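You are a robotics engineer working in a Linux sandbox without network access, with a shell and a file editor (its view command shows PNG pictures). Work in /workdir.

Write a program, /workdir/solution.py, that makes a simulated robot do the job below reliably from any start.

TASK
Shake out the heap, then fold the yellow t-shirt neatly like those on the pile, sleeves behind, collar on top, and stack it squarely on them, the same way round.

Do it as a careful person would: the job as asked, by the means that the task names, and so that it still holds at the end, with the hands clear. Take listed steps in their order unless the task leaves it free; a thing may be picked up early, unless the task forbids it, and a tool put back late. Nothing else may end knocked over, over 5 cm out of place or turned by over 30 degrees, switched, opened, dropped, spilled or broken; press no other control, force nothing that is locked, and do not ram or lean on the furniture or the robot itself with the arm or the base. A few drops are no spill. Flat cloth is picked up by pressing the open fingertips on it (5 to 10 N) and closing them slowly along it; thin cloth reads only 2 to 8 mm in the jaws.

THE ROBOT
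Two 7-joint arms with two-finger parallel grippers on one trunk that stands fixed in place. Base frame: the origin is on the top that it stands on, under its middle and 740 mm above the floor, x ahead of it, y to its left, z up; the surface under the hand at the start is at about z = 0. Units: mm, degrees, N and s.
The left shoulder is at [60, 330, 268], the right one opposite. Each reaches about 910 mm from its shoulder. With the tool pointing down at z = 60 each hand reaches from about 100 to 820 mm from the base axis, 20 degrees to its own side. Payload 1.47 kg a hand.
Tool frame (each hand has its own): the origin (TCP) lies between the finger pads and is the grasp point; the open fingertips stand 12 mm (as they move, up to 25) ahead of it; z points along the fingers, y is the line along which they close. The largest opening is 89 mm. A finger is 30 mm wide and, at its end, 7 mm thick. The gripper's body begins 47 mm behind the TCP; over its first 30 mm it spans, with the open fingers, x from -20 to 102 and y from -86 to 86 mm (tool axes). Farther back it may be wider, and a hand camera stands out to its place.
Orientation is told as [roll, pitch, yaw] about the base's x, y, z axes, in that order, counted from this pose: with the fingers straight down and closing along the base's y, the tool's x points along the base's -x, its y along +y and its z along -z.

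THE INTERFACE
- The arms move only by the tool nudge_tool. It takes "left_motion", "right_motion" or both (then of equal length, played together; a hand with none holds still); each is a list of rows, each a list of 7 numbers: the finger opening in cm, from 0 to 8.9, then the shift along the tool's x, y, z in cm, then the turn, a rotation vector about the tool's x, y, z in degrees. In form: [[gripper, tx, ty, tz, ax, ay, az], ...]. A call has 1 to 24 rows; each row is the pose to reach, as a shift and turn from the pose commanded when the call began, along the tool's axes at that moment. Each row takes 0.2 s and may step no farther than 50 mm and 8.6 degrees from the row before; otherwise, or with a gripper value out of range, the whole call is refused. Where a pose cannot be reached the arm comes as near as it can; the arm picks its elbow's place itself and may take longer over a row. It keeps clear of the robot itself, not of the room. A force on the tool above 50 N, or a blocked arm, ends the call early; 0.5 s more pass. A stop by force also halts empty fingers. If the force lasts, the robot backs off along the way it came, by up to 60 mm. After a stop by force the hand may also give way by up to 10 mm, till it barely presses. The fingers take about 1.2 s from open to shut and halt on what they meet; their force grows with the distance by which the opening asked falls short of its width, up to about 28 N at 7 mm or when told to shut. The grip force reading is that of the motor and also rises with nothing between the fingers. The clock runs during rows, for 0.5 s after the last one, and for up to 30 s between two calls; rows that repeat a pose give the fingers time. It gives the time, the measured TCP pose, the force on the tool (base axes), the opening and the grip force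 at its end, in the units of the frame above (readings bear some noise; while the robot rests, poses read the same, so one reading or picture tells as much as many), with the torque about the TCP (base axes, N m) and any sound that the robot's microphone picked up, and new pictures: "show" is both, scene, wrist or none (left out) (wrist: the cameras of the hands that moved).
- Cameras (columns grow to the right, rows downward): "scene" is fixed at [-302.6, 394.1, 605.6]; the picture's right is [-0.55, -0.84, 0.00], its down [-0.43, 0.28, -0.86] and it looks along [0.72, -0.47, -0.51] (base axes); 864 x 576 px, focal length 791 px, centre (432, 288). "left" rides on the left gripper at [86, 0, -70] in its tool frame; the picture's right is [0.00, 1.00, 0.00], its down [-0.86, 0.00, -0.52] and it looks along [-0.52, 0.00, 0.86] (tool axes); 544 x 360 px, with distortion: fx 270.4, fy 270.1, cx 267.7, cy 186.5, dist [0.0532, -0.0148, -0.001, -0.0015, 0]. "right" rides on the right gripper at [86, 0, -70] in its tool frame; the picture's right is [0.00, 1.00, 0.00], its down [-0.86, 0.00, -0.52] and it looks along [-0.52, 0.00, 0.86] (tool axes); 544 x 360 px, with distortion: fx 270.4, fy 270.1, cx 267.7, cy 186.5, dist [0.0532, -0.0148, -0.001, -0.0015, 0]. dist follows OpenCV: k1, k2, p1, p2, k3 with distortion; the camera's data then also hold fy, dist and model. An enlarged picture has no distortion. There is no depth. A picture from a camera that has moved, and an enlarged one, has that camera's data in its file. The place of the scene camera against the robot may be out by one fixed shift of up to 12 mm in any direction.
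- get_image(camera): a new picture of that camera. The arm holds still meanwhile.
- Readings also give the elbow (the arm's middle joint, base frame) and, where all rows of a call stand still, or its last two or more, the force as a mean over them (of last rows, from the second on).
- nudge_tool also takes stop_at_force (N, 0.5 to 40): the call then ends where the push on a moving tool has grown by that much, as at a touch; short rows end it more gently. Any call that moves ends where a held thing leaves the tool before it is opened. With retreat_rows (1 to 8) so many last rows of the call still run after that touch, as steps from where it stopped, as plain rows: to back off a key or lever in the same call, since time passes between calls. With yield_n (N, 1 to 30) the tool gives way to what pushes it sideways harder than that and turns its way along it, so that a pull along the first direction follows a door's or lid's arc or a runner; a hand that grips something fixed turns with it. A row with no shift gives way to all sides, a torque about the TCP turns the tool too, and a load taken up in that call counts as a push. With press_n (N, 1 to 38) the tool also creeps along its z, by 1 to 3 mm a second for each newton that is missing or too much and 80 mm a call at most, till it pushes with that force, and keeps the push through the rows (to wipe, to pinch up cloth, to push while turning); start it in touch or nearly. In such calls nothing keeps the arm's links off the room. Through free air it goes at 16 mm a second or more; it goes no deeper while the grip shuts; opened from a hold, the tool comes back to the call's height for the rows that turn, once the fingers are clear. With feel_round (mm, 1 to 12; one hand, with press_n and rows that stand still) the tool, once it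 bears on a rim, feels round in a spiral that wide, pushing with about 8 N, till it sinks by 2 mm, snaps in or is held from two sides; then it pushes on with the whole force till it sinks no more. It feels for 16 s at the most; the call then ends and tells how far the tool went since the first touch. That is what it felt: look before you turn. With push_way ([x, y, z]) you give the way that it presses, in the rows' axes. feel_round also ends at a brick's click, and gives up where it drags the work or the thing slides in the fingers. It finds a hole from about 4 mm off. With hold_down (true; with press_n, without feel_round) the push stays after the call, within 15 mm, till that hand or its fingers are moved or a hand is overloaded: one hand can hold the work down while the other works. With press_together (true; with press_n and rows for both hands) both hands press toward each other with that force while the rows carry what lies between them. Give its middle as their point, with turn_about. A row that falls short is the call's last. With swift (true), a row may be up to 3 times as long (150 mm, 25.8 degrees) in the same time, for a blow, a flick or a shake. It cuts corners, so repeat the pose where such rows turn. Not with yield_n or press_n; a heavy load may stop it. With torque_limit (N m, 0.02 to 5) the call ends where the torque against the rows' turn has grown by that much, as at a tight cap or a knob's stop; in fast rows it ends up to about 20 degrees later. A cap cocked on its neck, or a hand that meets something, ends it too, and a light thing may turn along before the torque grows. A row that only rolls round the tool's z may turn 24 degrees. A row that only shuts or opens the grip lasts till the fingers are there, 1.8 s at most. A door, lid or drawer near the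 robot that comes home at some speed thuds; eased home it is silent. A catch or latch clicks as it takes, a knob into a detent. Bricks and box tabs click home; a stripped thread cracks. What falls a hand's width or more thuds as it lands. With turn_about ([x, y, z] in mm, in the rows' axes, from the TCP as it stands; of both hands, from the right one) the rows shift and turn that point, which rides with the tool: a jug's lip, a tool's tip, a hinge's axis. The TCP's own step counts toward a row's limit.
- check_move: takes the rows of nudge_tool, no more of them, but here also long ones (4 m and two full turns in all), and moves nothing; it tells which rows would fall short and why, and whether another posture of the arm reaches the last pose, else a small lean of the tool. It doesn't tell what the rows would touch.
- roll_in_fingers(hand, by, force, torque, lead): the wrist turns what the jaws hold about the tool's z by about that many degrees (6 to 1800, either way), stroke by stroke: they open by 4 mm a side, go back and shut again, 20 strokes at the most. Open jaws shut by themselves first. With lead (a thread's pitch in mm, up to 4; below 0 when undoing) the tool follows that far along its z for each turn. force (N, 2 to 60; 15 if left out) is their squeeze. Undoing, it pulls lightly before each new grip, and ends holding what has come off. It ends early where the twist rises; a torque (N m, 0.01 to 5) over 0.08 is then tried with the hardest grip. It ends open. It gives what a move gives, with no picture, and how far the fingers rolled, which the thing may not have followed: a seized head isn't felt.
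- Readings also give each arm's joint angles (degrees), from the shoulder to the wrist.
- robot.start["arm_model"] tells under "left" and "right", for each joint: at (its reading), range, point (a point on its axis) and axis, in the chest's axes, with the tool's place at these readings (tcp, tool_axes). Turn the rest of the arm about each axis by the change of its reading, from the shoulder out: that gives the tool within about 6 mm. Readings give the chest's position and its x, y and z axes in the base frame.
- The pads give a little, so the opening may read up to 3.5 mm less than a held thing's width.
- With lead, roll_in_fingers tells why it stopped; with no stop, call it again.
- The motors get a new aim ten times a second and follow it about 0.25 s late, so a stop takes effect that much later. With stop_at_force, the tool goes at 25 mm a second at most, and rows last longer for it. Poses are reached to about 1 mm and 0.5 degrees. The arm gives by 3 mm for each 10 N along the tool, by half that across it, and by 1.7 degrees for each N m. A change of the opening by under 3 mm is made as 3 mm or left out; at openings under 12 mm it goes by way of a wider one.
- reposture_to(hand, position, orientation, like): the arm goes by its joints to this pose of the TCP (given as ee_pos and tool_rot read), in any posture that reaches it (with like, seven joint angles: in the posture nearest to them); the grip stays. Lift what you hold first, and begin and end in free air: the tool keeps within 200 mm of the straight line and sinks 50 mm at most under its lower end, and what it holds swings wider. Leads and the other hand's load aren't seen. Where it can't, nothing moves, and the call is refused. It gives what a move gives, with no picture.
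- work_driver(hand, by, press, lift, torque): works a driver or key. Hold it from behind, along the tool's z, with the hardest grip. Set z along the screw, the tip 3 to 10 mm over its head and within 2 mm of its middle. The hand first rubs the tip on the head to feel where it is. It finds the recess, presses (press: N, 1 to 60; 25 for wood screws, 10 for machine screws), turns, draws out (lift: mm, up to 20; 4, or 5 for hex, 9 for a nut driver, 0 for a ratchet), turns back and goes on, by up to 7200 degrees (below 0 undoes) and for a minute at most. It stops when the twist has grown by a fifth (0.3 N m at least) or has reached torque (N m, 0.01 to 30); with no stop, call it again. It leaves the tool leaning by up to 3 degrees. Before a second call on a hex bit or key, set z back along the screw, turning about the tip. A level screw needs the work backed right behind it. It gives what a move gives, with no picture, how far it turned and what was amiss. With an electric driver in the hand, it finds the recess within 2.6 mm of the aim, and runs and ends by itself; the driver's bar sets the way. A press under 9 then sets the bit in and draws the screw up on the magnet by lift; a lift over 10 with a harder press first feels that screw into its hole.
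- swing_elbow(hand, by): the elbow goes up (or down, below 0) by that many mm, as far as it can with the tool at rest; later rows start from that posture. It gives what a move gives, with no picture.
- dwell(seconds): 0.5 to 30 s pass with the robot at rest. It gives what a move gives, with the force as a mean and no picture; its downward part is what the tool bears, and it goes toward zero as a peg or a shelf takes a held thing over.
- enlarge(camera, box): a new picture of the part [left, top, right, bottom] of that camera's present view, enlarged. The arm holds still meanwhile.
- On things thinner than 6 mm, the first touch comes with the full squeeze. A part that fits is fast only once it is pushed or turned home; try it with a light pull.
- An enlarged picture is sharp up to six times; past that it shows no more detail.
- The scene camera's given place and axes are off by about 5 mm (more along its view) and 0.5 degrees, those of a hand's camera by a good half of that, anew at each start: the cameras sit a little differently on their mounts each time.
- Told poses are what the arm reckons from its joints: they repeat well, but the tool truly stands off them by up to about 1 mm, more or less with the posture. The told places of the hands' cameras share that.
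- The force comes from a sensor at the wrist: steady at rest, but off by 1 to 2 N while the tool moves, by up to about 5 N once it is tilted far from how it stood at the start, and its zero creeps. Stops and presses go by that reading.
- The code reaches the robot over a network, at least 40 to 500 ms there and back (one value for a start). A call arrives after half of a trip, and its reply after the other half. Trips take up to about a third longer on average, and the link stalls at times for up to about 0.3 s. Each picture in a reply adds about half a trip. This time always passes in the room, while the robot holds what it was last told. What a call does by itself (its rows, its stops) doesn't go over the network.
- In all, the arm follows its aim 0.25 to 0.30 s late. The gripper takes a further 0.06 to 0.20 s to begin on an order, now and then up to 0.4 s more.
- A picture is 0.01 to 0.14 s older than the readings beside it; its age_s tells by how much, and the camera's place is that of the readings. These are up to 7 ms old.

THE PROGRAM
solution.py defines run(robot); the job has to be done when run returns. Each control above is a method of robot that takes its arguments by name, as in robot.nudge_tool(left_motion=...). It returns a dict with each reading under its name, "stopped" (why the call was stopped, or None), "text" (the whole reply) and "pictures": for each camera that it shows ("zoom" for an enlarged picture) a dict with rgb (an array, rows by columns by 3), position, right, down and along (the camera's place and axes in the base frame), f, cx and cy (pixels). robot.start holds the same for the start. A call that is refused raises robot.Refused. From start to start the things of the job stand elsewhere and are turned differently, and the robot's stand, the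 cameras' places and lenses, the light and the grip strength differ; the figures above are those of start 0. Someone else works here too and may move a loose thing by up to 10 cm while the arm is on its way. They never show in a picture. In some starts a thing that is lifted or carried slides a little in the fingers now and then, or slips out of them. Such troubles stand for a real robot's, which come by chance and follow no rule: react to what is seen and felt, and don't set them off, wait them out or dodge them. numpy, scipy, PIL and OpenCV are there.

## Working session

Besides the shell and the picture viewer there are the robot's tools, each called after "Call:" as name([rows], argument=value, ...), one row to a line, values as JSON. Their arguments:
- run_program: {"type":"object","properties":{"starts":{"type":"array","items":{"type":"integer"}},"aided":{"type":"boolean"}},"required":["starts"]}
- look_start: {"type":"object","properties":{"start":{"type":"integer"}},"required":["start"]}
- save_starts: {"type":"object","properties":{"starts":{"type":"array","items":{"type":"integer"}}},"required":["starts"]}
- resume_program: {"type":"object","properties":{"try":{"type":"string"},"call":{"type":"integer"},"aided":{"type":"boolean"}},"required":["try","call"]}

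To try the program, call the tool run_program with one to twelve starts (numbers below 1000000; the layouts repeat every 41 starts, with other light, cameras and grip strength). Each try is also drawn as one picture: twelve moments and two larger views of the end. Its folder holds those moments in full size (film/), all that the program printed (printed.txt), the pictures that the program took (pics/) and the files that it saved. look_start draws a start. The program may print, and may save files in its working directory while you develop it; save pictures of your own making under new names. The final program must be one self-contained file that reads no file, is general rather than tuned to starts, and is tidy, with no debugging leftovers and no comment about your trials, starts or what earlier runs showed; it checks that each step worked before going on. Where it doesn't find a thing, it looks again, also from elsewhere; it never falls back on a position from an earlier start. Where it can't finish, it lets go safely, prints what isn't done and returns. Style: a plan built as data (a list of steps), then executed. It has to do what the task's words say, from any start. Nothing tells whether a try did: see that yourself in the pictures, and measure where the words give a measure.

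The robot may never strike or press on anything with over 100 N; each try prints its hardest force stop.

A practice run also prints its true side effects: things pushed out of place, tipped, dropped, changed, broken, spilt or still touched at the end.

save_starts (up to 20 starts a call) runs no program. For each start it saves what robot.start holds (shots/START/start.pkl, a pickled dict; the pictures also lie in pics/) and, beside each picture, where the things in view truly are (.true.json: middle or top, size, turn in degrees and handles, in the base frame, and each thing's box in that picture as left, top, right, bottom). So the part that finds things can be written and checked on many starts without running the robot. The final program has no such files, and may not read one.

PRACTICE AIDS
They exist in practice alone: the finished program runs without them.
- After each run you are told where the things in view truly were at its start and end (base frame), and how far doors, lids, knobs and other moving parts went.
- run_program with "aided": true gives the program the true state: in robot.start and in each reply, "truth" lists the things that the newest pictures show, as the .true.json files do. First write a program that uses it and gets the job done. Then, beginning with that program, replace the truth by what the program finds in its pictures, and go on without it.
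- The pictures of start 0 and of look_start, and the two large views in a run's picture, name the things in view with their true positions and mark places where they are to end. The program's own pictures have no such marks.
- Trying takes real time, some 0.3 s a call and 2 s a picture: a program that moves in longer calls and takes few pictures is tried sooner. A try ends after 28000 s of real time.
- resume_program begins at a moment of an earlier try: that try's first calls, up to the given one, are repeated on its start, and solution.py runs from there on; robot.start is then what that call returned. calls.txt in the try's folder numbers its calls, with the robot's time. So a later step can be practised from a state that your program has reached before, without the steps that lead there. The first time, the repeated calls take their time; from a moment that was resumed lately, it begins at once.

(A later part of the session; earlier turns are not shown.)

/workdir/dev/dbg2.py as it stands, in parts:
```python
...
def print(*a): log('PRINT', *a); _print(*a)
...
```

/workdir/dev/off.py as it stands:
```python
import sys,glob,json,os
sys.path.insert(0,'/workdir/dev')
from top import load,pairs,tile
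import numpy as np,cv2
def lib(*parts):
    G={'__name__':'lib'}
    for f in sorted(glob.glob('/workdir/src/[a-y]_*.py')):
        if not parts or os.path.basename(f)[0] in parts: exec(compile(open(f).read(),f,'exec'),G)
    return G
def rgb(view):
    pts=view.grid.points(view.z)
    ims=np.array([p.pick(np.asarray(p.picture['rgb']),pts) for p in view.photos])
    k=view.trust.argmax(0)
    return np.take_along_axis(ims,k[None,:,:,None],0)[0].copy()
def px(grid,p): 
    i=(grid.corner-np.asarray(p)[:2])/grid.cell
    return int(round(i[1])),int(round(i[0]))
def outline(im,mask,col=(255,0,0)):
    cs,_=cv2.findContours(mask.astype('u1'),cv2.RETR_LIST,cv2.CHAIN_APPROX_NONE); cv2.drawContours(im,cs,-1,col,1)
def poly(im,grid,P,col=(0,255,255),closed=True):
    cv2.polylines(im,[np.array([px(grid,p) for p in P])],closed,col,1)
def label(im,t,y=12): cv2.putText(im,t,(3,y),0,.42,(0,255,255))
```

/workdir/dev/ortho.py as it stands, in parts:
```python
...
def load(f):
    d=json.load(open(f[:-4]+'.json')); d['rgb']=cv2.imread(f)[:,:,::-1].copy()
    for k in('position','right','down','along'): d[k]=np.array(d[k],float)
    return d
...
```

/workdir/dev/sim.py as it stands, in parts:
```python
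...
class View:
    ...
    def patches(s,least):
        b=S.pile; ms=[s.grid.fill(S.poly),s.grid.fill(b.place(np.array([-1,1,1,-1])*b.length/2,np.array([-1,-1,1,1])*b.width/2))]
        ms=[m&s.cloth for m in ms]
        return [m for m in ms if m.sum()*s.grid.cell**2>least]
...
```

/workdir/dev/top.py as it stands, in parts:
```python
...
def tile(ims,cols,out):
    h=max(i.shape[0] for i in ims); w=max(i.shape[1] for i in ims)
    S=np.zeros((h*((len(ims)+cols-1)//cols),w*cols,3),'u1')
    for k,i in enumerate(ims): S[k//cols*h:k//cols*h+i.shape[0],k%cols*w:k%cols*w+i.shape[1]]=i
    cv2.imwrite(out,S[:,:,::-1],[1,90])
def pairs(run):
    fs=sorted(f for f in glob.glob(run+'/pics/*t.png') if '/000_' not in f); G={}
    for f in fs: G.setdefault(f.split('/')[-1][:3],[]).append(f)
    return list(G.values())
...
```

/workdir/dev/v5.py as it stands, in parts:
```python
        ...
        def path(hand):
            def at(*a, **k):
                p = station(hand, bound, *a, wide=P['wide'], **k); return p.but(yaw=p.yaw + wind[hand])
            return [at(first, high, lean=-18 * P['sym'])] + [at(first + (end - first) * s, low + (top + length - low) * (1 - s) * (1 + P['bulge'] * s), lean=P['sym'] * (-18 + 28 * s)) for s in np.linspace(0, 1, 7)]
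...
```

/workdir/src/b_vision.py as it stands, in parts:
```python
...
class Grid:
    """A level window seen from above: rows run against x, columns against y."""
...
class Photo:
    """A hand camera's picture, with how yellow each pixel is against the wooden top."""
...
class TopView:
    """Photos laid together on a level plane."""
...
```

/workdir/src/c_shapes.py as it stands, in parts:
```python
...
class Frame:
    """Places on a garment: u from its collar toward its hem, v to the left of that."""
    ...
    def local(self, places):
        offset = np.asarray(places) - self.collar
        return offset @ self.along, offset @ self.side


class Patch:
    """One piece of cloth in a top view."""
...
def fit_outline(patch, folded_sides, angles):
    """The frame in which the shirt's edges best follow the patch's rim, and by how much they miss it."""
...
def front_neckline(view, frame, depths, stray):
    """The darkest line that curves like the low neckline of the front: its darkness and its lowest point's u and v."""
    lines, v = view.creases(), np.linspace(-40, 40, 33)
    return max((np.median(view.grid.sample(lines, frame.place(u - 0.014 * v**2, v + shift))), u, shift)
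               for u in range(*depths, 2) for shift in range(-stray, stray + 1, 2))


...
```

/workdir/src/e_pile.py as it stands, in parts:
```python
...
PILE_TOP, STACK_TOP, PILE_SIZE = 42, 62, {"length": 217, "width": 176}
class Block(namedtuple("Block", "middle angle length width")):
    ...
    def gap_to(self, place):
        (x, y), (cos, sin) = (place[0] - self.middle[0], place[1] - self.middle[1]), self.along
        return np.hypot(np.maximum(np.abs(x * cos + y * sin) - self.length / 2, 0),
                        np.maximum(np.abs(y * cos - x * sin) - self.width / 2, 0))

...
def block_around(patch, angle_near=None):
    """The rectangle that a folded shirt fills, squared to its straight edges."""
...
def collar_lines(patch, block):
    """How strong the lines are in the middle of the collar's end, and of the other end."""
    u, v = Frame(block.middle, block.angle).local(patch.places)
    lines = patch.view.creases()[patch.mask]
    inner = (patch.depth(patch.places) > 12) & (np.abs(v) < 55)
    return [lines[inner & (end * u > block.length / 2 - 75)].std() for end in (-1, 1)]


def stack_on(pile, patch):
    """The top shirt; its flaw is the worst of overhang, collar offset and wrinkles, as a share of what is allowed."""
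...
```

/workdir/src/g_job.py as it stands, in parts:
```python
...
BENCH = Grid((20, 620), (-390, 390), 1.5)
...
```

```bash
cd /workdir; python dev/endmeasure.py runs/056_*; cp pics/a.jpg pics/b.jpg; python dev/measure.py runs/056_* 2>&1 | cut -c1-140
```

```text
056_start289 block 240 x 175  extent 241 x 186  beyond own: side  7 end  0 | block 237 x 176  extent 238 x 189  beyond own: side  9 end  0
056_start290 block 246 x 184  extent 246 x 191  beyond own: side  5 end  0 | block 243 x 185  extent 243 x 190  beyond own: side  3 end  0
056_start291 block 229 x 193  extent 229 x 206  beyond own: side  8 end  0 | block 231 x 192  extent 231 x 201  beyond own: side  5 end  0
056_start293 block 234 x 176  extent 235 x 187  beyond own: side  6 end  0 | block 234 x 177  extent 235 x 188  beyond own: side  5 end  0
056_start296 block 219 x 184  extent 219 x 188  beyond own: side  2 end  0 | block 223 x 184  extent 223 x 189  beyond own: side  3 end  0
056_start299 block 236 x 179  extent 236 x 188  beyond own: side  6 end  0 | block 238 x 180  extent 239 x 189  beyond own: side  5 end  0
056_start305 block 233 x 185  extent 233 x 197  beyond own: side  6 end  0 | block 234 x 190  extent 234 x 202  beyond own: side  6 end  0
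056_start306 block 243 x 200  extent 243 x 209  beyond own: side  5 end  0 | block 244 x 198  extent 244 x 209  beyond own: side  8 end  0
056_start309 block 238 x 184  extent 238 x 192  beyond own: side  4 end  0 | block 239 x 186  extent 239 x 193  beyond own: side  4 end -0
056_start311 block 238 x 181  extent 238 x 190  beyond own: side  4 end -0 | block 238 x 186  extent 238 x 191  beyond own: side  3 end  0
056_start312 block 234 x 201  extent 234 x 207  beyond own: side  3 end -0 | block 236 x 199  extent 236 x 205  beyond own: side  4 end  0
056_start316 block 226 x 180  extent 226 x 189  beyond own: side  5 end  0 | block 230 x 182  extent 230 x 189  beyond own: side  5 end  0
               size L,W   d size | edges: collar fold left right | angle | collar v (pile, own) | beyond own rectangle | rough
056_start289    241  185    12   -4 |     2    10     3    -8 |    0 |   -4   -8 |    6 | 0.040 arc u -48 flaw 0.68 []
056_start290    247  191    18    2 |     7    11    -2     4 |   -1 |   10   13 |    5 | 0.037 arc u -60 flaw 0.76 []
056_start291    230  207     1   18 |     0     1    11     6 |    2 |   -4   -6 |    8 | 0.040 arc u -48 flaw 0.80 []
056_start293    231  187     2   -2 |   -10    12    -2    -0 |    3 |   -8   -7 |    6 | 0.041 arc u -30 flaw 0.95 []
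056_start296    219  188   -10   -1 |    -8    -2     8   -10 |    0 |    4   -5 |    2 | 0.037 arc u -42 flaw 0.65 []
056_start299    235  189     6   -0 |     1     5    -6     6 |    0 |    6   11 |    6 | 0.036 arc u -58 flaw 0.52 []
056_start305    228  195    -1    6 |     2    -3    -9    15 |    4 |    4   16 |    6 | 0.031 arc u -54 flaw 0.96 []
056_start306    242  208    13   19 |    -2    15    11     8 |    2 |    0   -1 |    5 | 0.027 arc u -50 flaw 0.94 []
056_start309    239  191    10    2 |     8     2    -2     4 |    1 |  -10   -7 |    4 | 0.031 arc u -60 flaw 0.55 []
056_start311    237  190     8    1 |     5     3    -5     6 |   -1 |    0    6 |    4 | 0.032 arc u -60 flaw 0.56 []
056_start312    233  207     4   18 |     0     4    10     8 |   -1 |  -10  -12 |    3 | 0.031 arc u -64 flaw 0.74 []
056_start316    225  190    -4    1 |     3    -6     7    -7 |    2 |    8    2 |    5 | 0.026 arc u -58 flaw 0.59 []
```

View /workdir/pics/b.jpg

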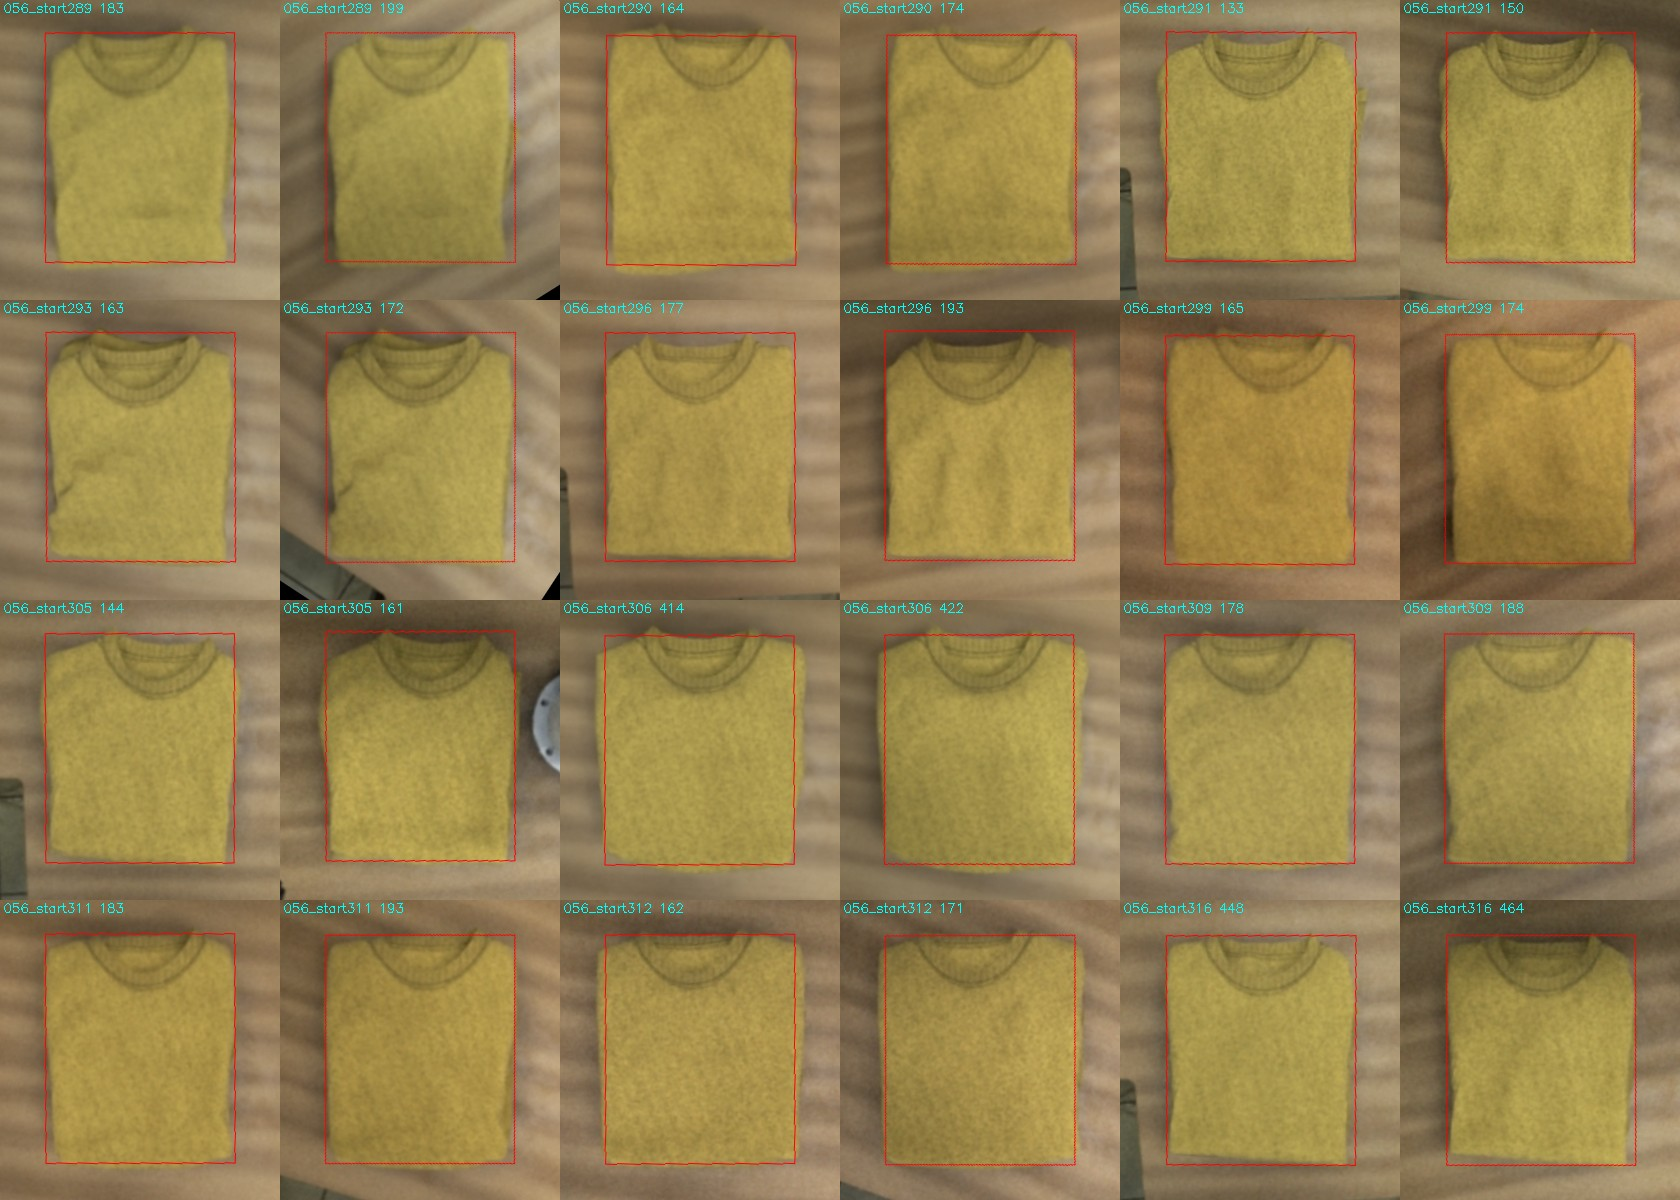

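View /workdir/pics/a.jpg

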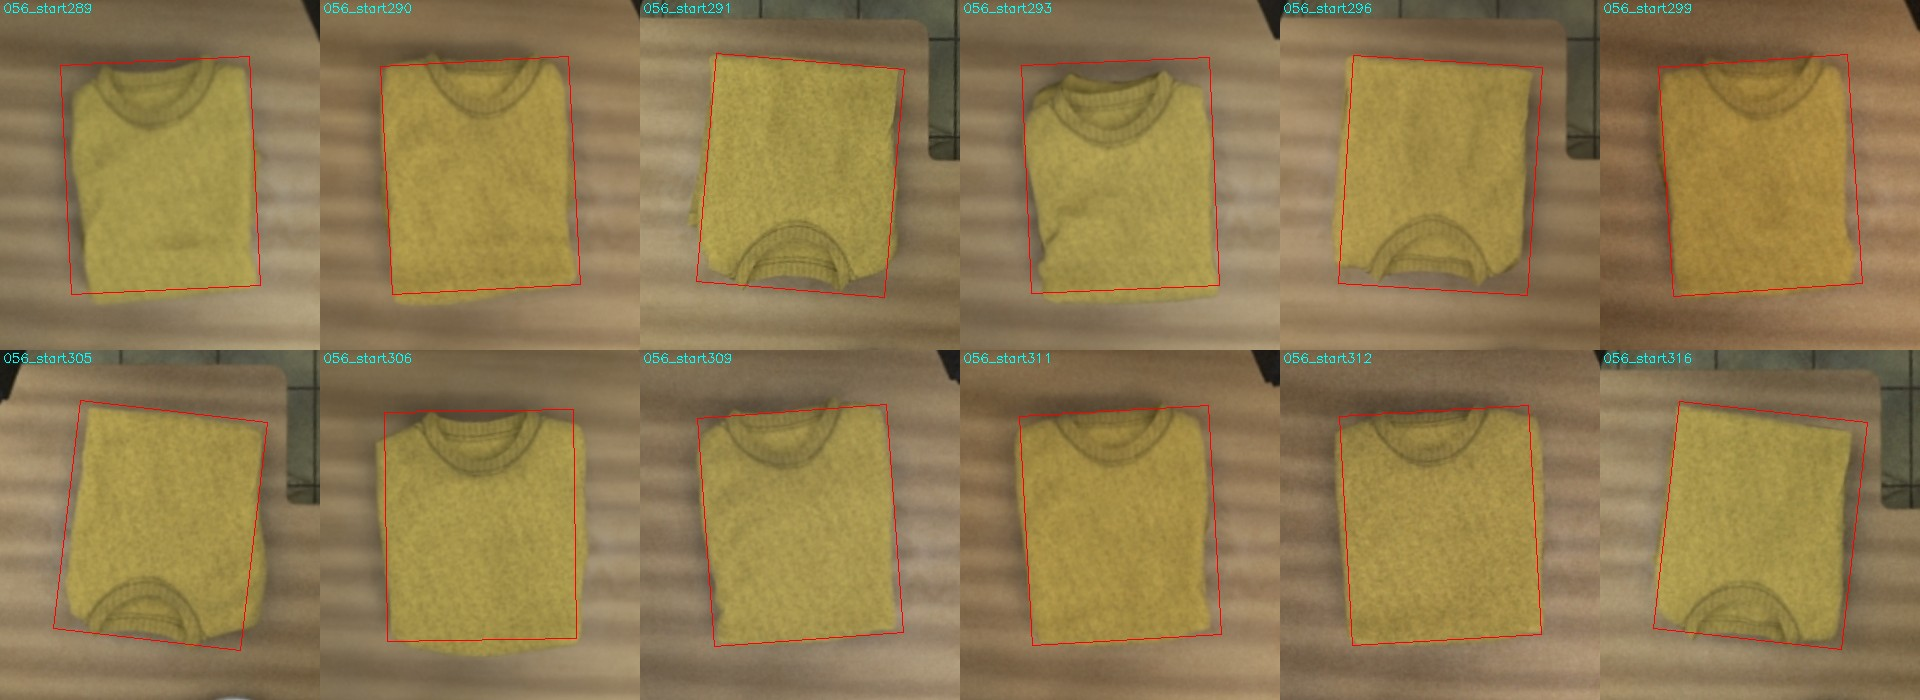

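```bash
cd /workdir && cat > /tmp/x.py <<'EOF'
import sys; sys.path.insert(0,'/workdir/dev')
from off import *
G=lib(); G.pop('__name__'); globals().update(G)
ims=[]
for r in sys.argv[1:]:
    for p in pairs(r):
        cs=[load(f) for f in p]
        if len(p)==2:
            if cs[0]['position'][2]<330: continue
            v=TopView([Photo(c) for c in cs],Grid((20,620),(-390,390),3.6),5)
        else:
            c=cs[0]; o=np.array(c['position']); a=np.array(c['along']); m=(o+a*(55-o[2])/a[2])[:2]
            if abs(m[1])>330: continue
            v=TopView([Photo(c)],Grid(m[0]+np.array([-150,150]),m[1]+np.array([-195,195]),1.8),55)
        im=rgb(v); im=np.clip(im*(165/np.percentile(im,90)),0,255).astype('u1'); im=cv2.resize(im,(217,167)); label(im,r[-3:]+' '+p[0].split('/')[-1][:3]); ims.append(im)
tile(ims,9,'/workdir/pics/a.jpg')
EOF
python /tmp/x.py runs/056_start306 runs/056_start316; grep -il "thud\|sound" runs/056_*/*.txt
```

```text
(no output)
```

View /workdir/pics/a.jpg

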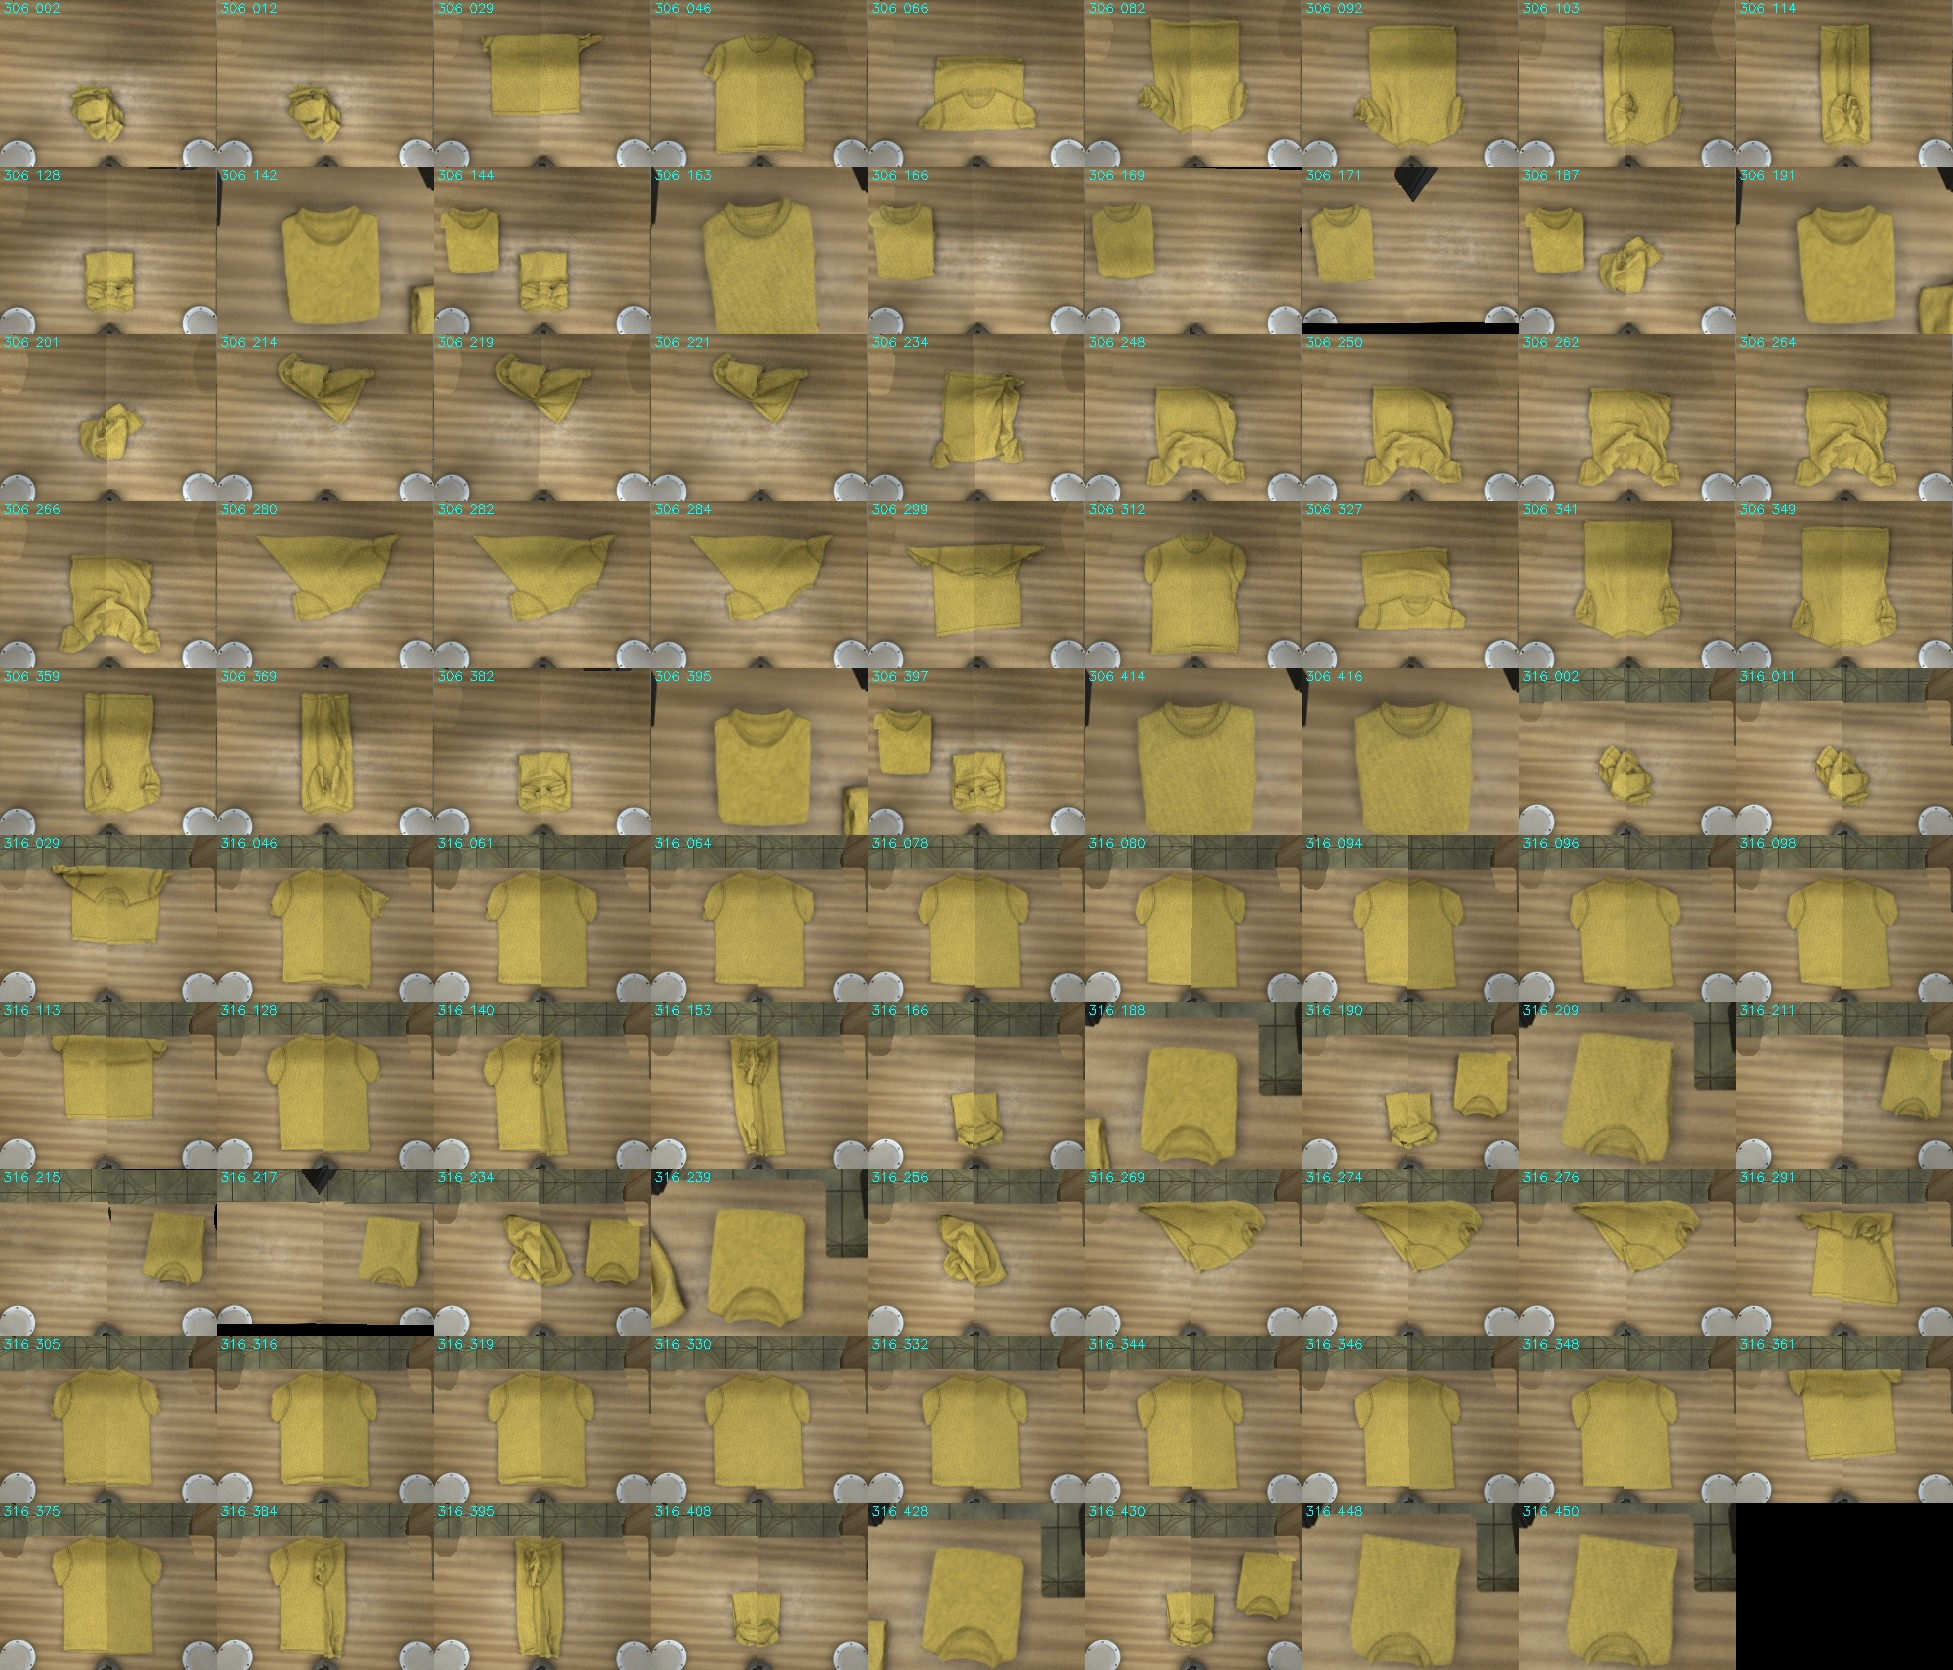

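```bash
cd /workdir && grep -n "def fit_outline" -B14 -A32 src/c_shapes.py; cat > /tmp/y.py <<'EOF'
import sys; sys.path.insert(0,'/workdir/dev')
from off import *
G=lib(); G.pop('__name__'); globals().update(G)
ims=[]
for p in pairs('runs/056_start316'):
    n=int(p[0].split('/')[-1][:3])
    if n not in (46,61,78,94,128,305,316,330,344,375): continue
    v=TopView([Photo(load(f)) for f in p],BENCH,3); s=min((Patch(v,m) for m in v.patches(12000)),key=lambda q:abs(q.middle[1]))
    fr,ms=fit_outline(s,(),range(0,360,45))
    print(n,round(s.area),np.round(fr.collar),round(fr.angle),'mean %.1f max %.1f'%(ms.mean(),ms.max()),'neck',np.round(front_neckline(v,fr,(58,84),10),3))
    im=rgb(v); im=np.clip(im*(165/np.percentile(im,90)),0,255).astype('u1'); outline(im,s.mask); label(im,str(n)); ims.append(im[:,80:-80])
tile(ims,5,'/workdir/pics/a.jpg')
from creasemap import patch_at as pa
for r,a,b in (('runs/056_start306',142,163),('runs/056_start316',188,209)):
    f=lambda n:glob.glob(r+'/pics/%03d_*.png'%n)[0]
    bare=pa(f(a),42); pile=block_around(bare,0); near,far=collar_lines(bare,pile); pile=pile._replace(angle=pile.angle+180*(far>near),**PILE_SIZE)
    q=pa(f(b),62,pile.middle); fr=Frame(pile.middle,pile.angle); u,v=fr.local(q.rim)
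    print(r,stack_on(pile,q).flaw,'gap',pile.gap_to(q.rim.T).max(),front_neckline(q.view,fr,(-82,-10),50),u.min(),u.max(),v.min(),v.max())
EOF
python /tmp/y.py
```

```text
66-PACKET_LENGTH, PACKET_HALF_WIDTH = 222, 89
67-
68-
69-def shirt_edges(folded_sides=()):
70-    """Points along the neck, shoulders, sides and hem of the shirt, as (u, v), with these sides folded in."""
71-    neck = [((3, 0), (-2, 35), 2), ((SHIRT_LENGTH, 60), (SHIRT_LENGTH, 10), 3)]
72-    open_side = [((0, COLLAR_HALF_WIDTH), SHOULDER_POINT, 7), ((SHIRT_LENGTH, 126), (SHIRT_LENGTH, 80), 3),
73-                 ((ARMPIT + 45, SHIRT_HALF_WIDTH), (SHIRT_LENGTH - 30, SHIRT_HALF_WIDTH), 10)]
74-    folded_side = [((0, COLLAR_HALF_WIDTH), (8, 75), 2),
75-                   ((45, PACKET_HALF_WIDTH), (SHIRT_LENGTH - 30, PACKET_HALF_WIDTH), 14)]
76-    return np.vstack([np.linspace(*line) * [1, side] for side in (1, -1)
77-                      for line in neck + (folded_side if side in folded_sides else open_side)])
78-
79-
80:def fit_outline(patch, folded_sides, angles):
81-    """The frame in which the shirt's edges best follow the patch's rim, and by how much they miss it."""
82-    edges = shirt_edges(folded_sides)
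83-
84-    def misses(values):
85-        return patch.depth(Frame(values[:2], values[2]).place(*edges.T))
86-
87-    def guess(angle):
88-        return [*(patch.middle - Frame((0, 0), angle).place(210, -35 * sum(folded_sides))), angle]
89-
90-    fits = [optimize.least_squares(misses, guess(angle), loss="soft_l1", f_scale=4, diff_step=1e-3,
91-                                   x_scale=[1, 1, 0.3], max_nfev=30) for angle in angles]
92-    best = min(fits, key=lambda fit: fit.cost)
93-    return Frame(best.x[:2], best.x[2]), np.abs(best.fun)
94-
95-
96-def centred_on_collar(patch, frame):
97-    """The frame, swung about the hem toward the line about which the neck's outline is symmetric."""
98-    neck = np.array([frame.local(patch.edge(frame.place(100, v), -frame.along))[0] for v in range(-90, 91)])
99-    spans = np.arange(0, 71, 5)
100-    middle = min(range(-18, 19), key=lambda v: np.std(neck[90 + v + spans] - neck[90 + v - spans]))
101-    collar = frame.place(0, 0.8 * middle)
102-    return Frame(collar, angle_of(frame.place(SHIRT_LENGTH) - collar))
103-
104-
105-def front_neckline(view, frame, depths, stray):
106-    """The darkest line that curves like the low neckline of the front: its darkness and its lowest point's u and v."""
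107-    lines, v = view.creases(), np.linspace(-40, 40, 33)
108-    return max((np.median(view.grid.sample(lines, frame.place(u - 0.014 * v**2, v + shift))), u, shift)
109-               for u in range(*depths, 2) for shift in range(-stray, stray + 1, 2))
110-
111-
112-def hem_corners(patch, toward):
46 132804 [500.   2.] 181 mean 6.1 max 18.3 neck [ 8.e-03  8.e+01 -1.e+01]
61 131843 [490.  10.] 182 mean 6.7 max 23.7 neck [ 7.0e-03  7.6e+01 -6.0e+00]
78 130545 [484.  18.] 182 mean 7.7 max 32.3 neck [8.e-03 6.e+01 4.e+00]
94 127447 [472.  28.] 185 mean 10.6 max 48.3 neck [5.0e-03 6.6e+01 1.0e+01]
128 137133 [506.  20.] 182 mean 3.8 max 14.1 neck [8.0e-03 6.2e+01 2.0e+00]
305 133099 [506.  10.] 181 mean 4.9 max 10.1 neck [ 8.e-03  8.e+01 -6.e+00]
316 128887 [495.   8.] 181 mean 8.1 max 21.6 neck [7.0e-03 7.2e+01 2.0e+00]
330 128547 [486.   6.] 180 mean 7.9 max 20.8 neck [ 8.e-03  6.e+01 -4.e+00]
344 126846 [480.  13.] 181 mean 9.2 max 28.0 neck [ 6.e-03  7.e+01 -2.e+00]
375 135396 [502.  13.] 182 mean 3.8 max 13.0 neck [7.0e-03 5.8e+01 2.0e+00]
runs/056_start306 1.1131585174525103 gap 23.376328866502718 (np.float64(0.07124170692669593), -48, -8) -114.8275188921413 131.87632886650275 -100.57016425188588 95.0715164989973
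runs/056_start316 0.9692786319323173 gap 20.354851270578664 (np.float64(0.0609489853118851), -48, 12) -110.40573869444647 113.72425516392556 -82.91289167123905 108.35485127057866
```

View /workdir/pics/a.jpg

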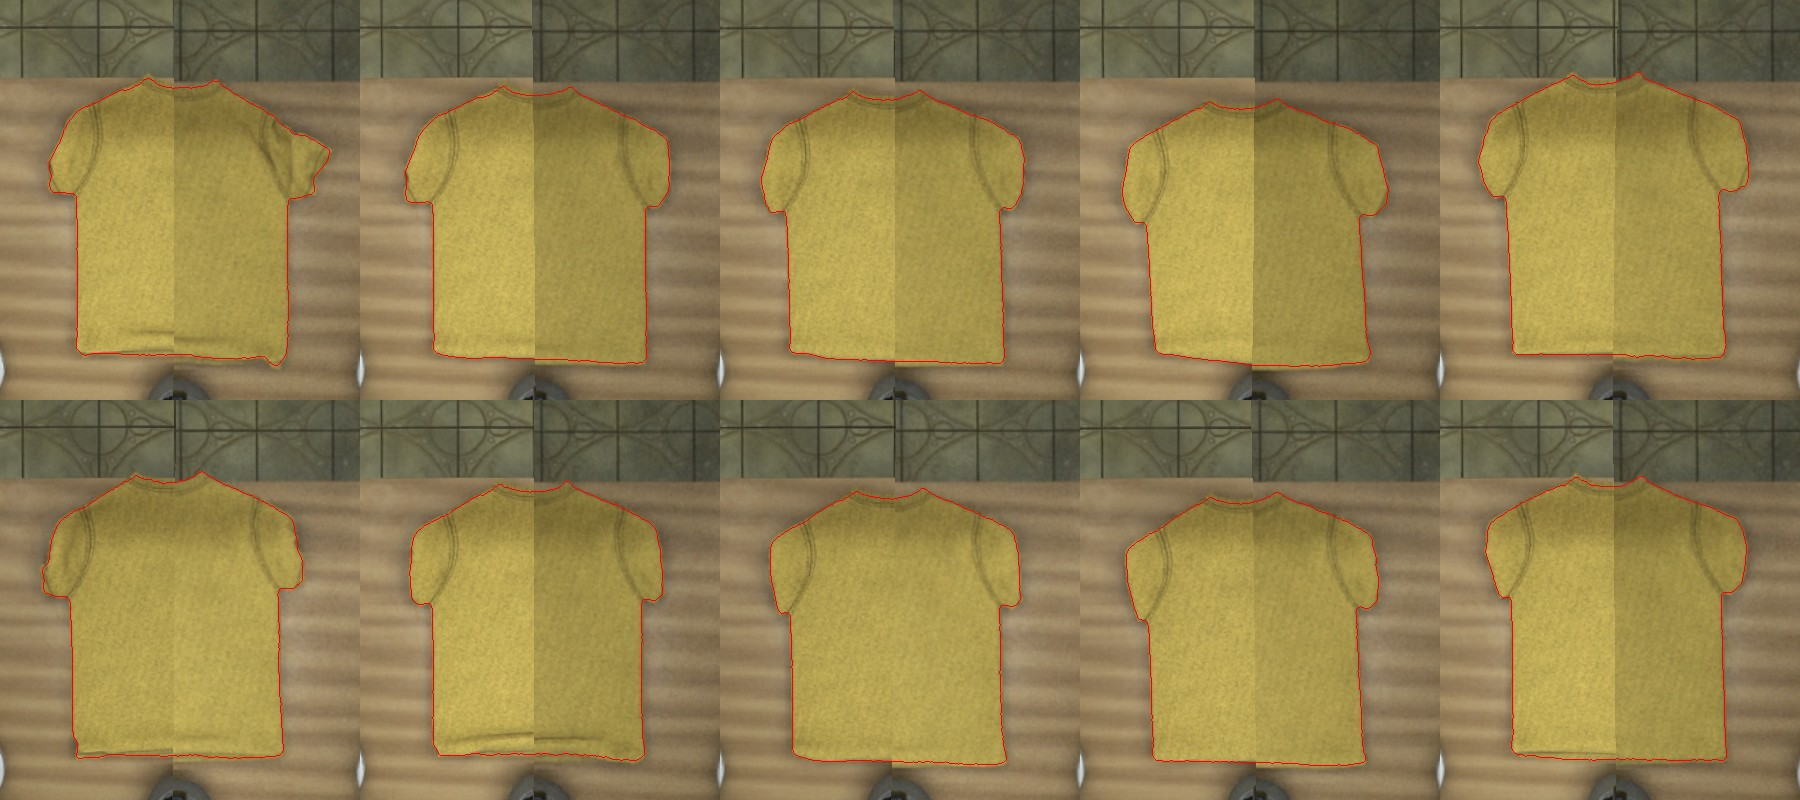

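```bash
cd /workdir && cmp solution.py runs/056_start316/solution.py && echo "same as validated"; grep -nE "open\(|truth|import os|pickle|log\(" solution.py; grep -nE "^\s*#" solution.py; wc -l solution.py
```

```text
same as validated
342:        self.light = np.log(rgb[..., 0] + rgb[..., 1])
343:        self.green = np.log(rgb[..., 1] / rgb[..., 0])
344:        tint = self.green + np.log(rgb[..., 1] / rgb[..., 2])
16:# Poses, and moving the arms
288:# Top views made from the hands' pictures
395:# The shirt's shape
509:# Reaching and pinching
711:# Finding and sliding the pile
948:# Shaking, folding and stacking
1207:# The plan
1519 solution.py
```

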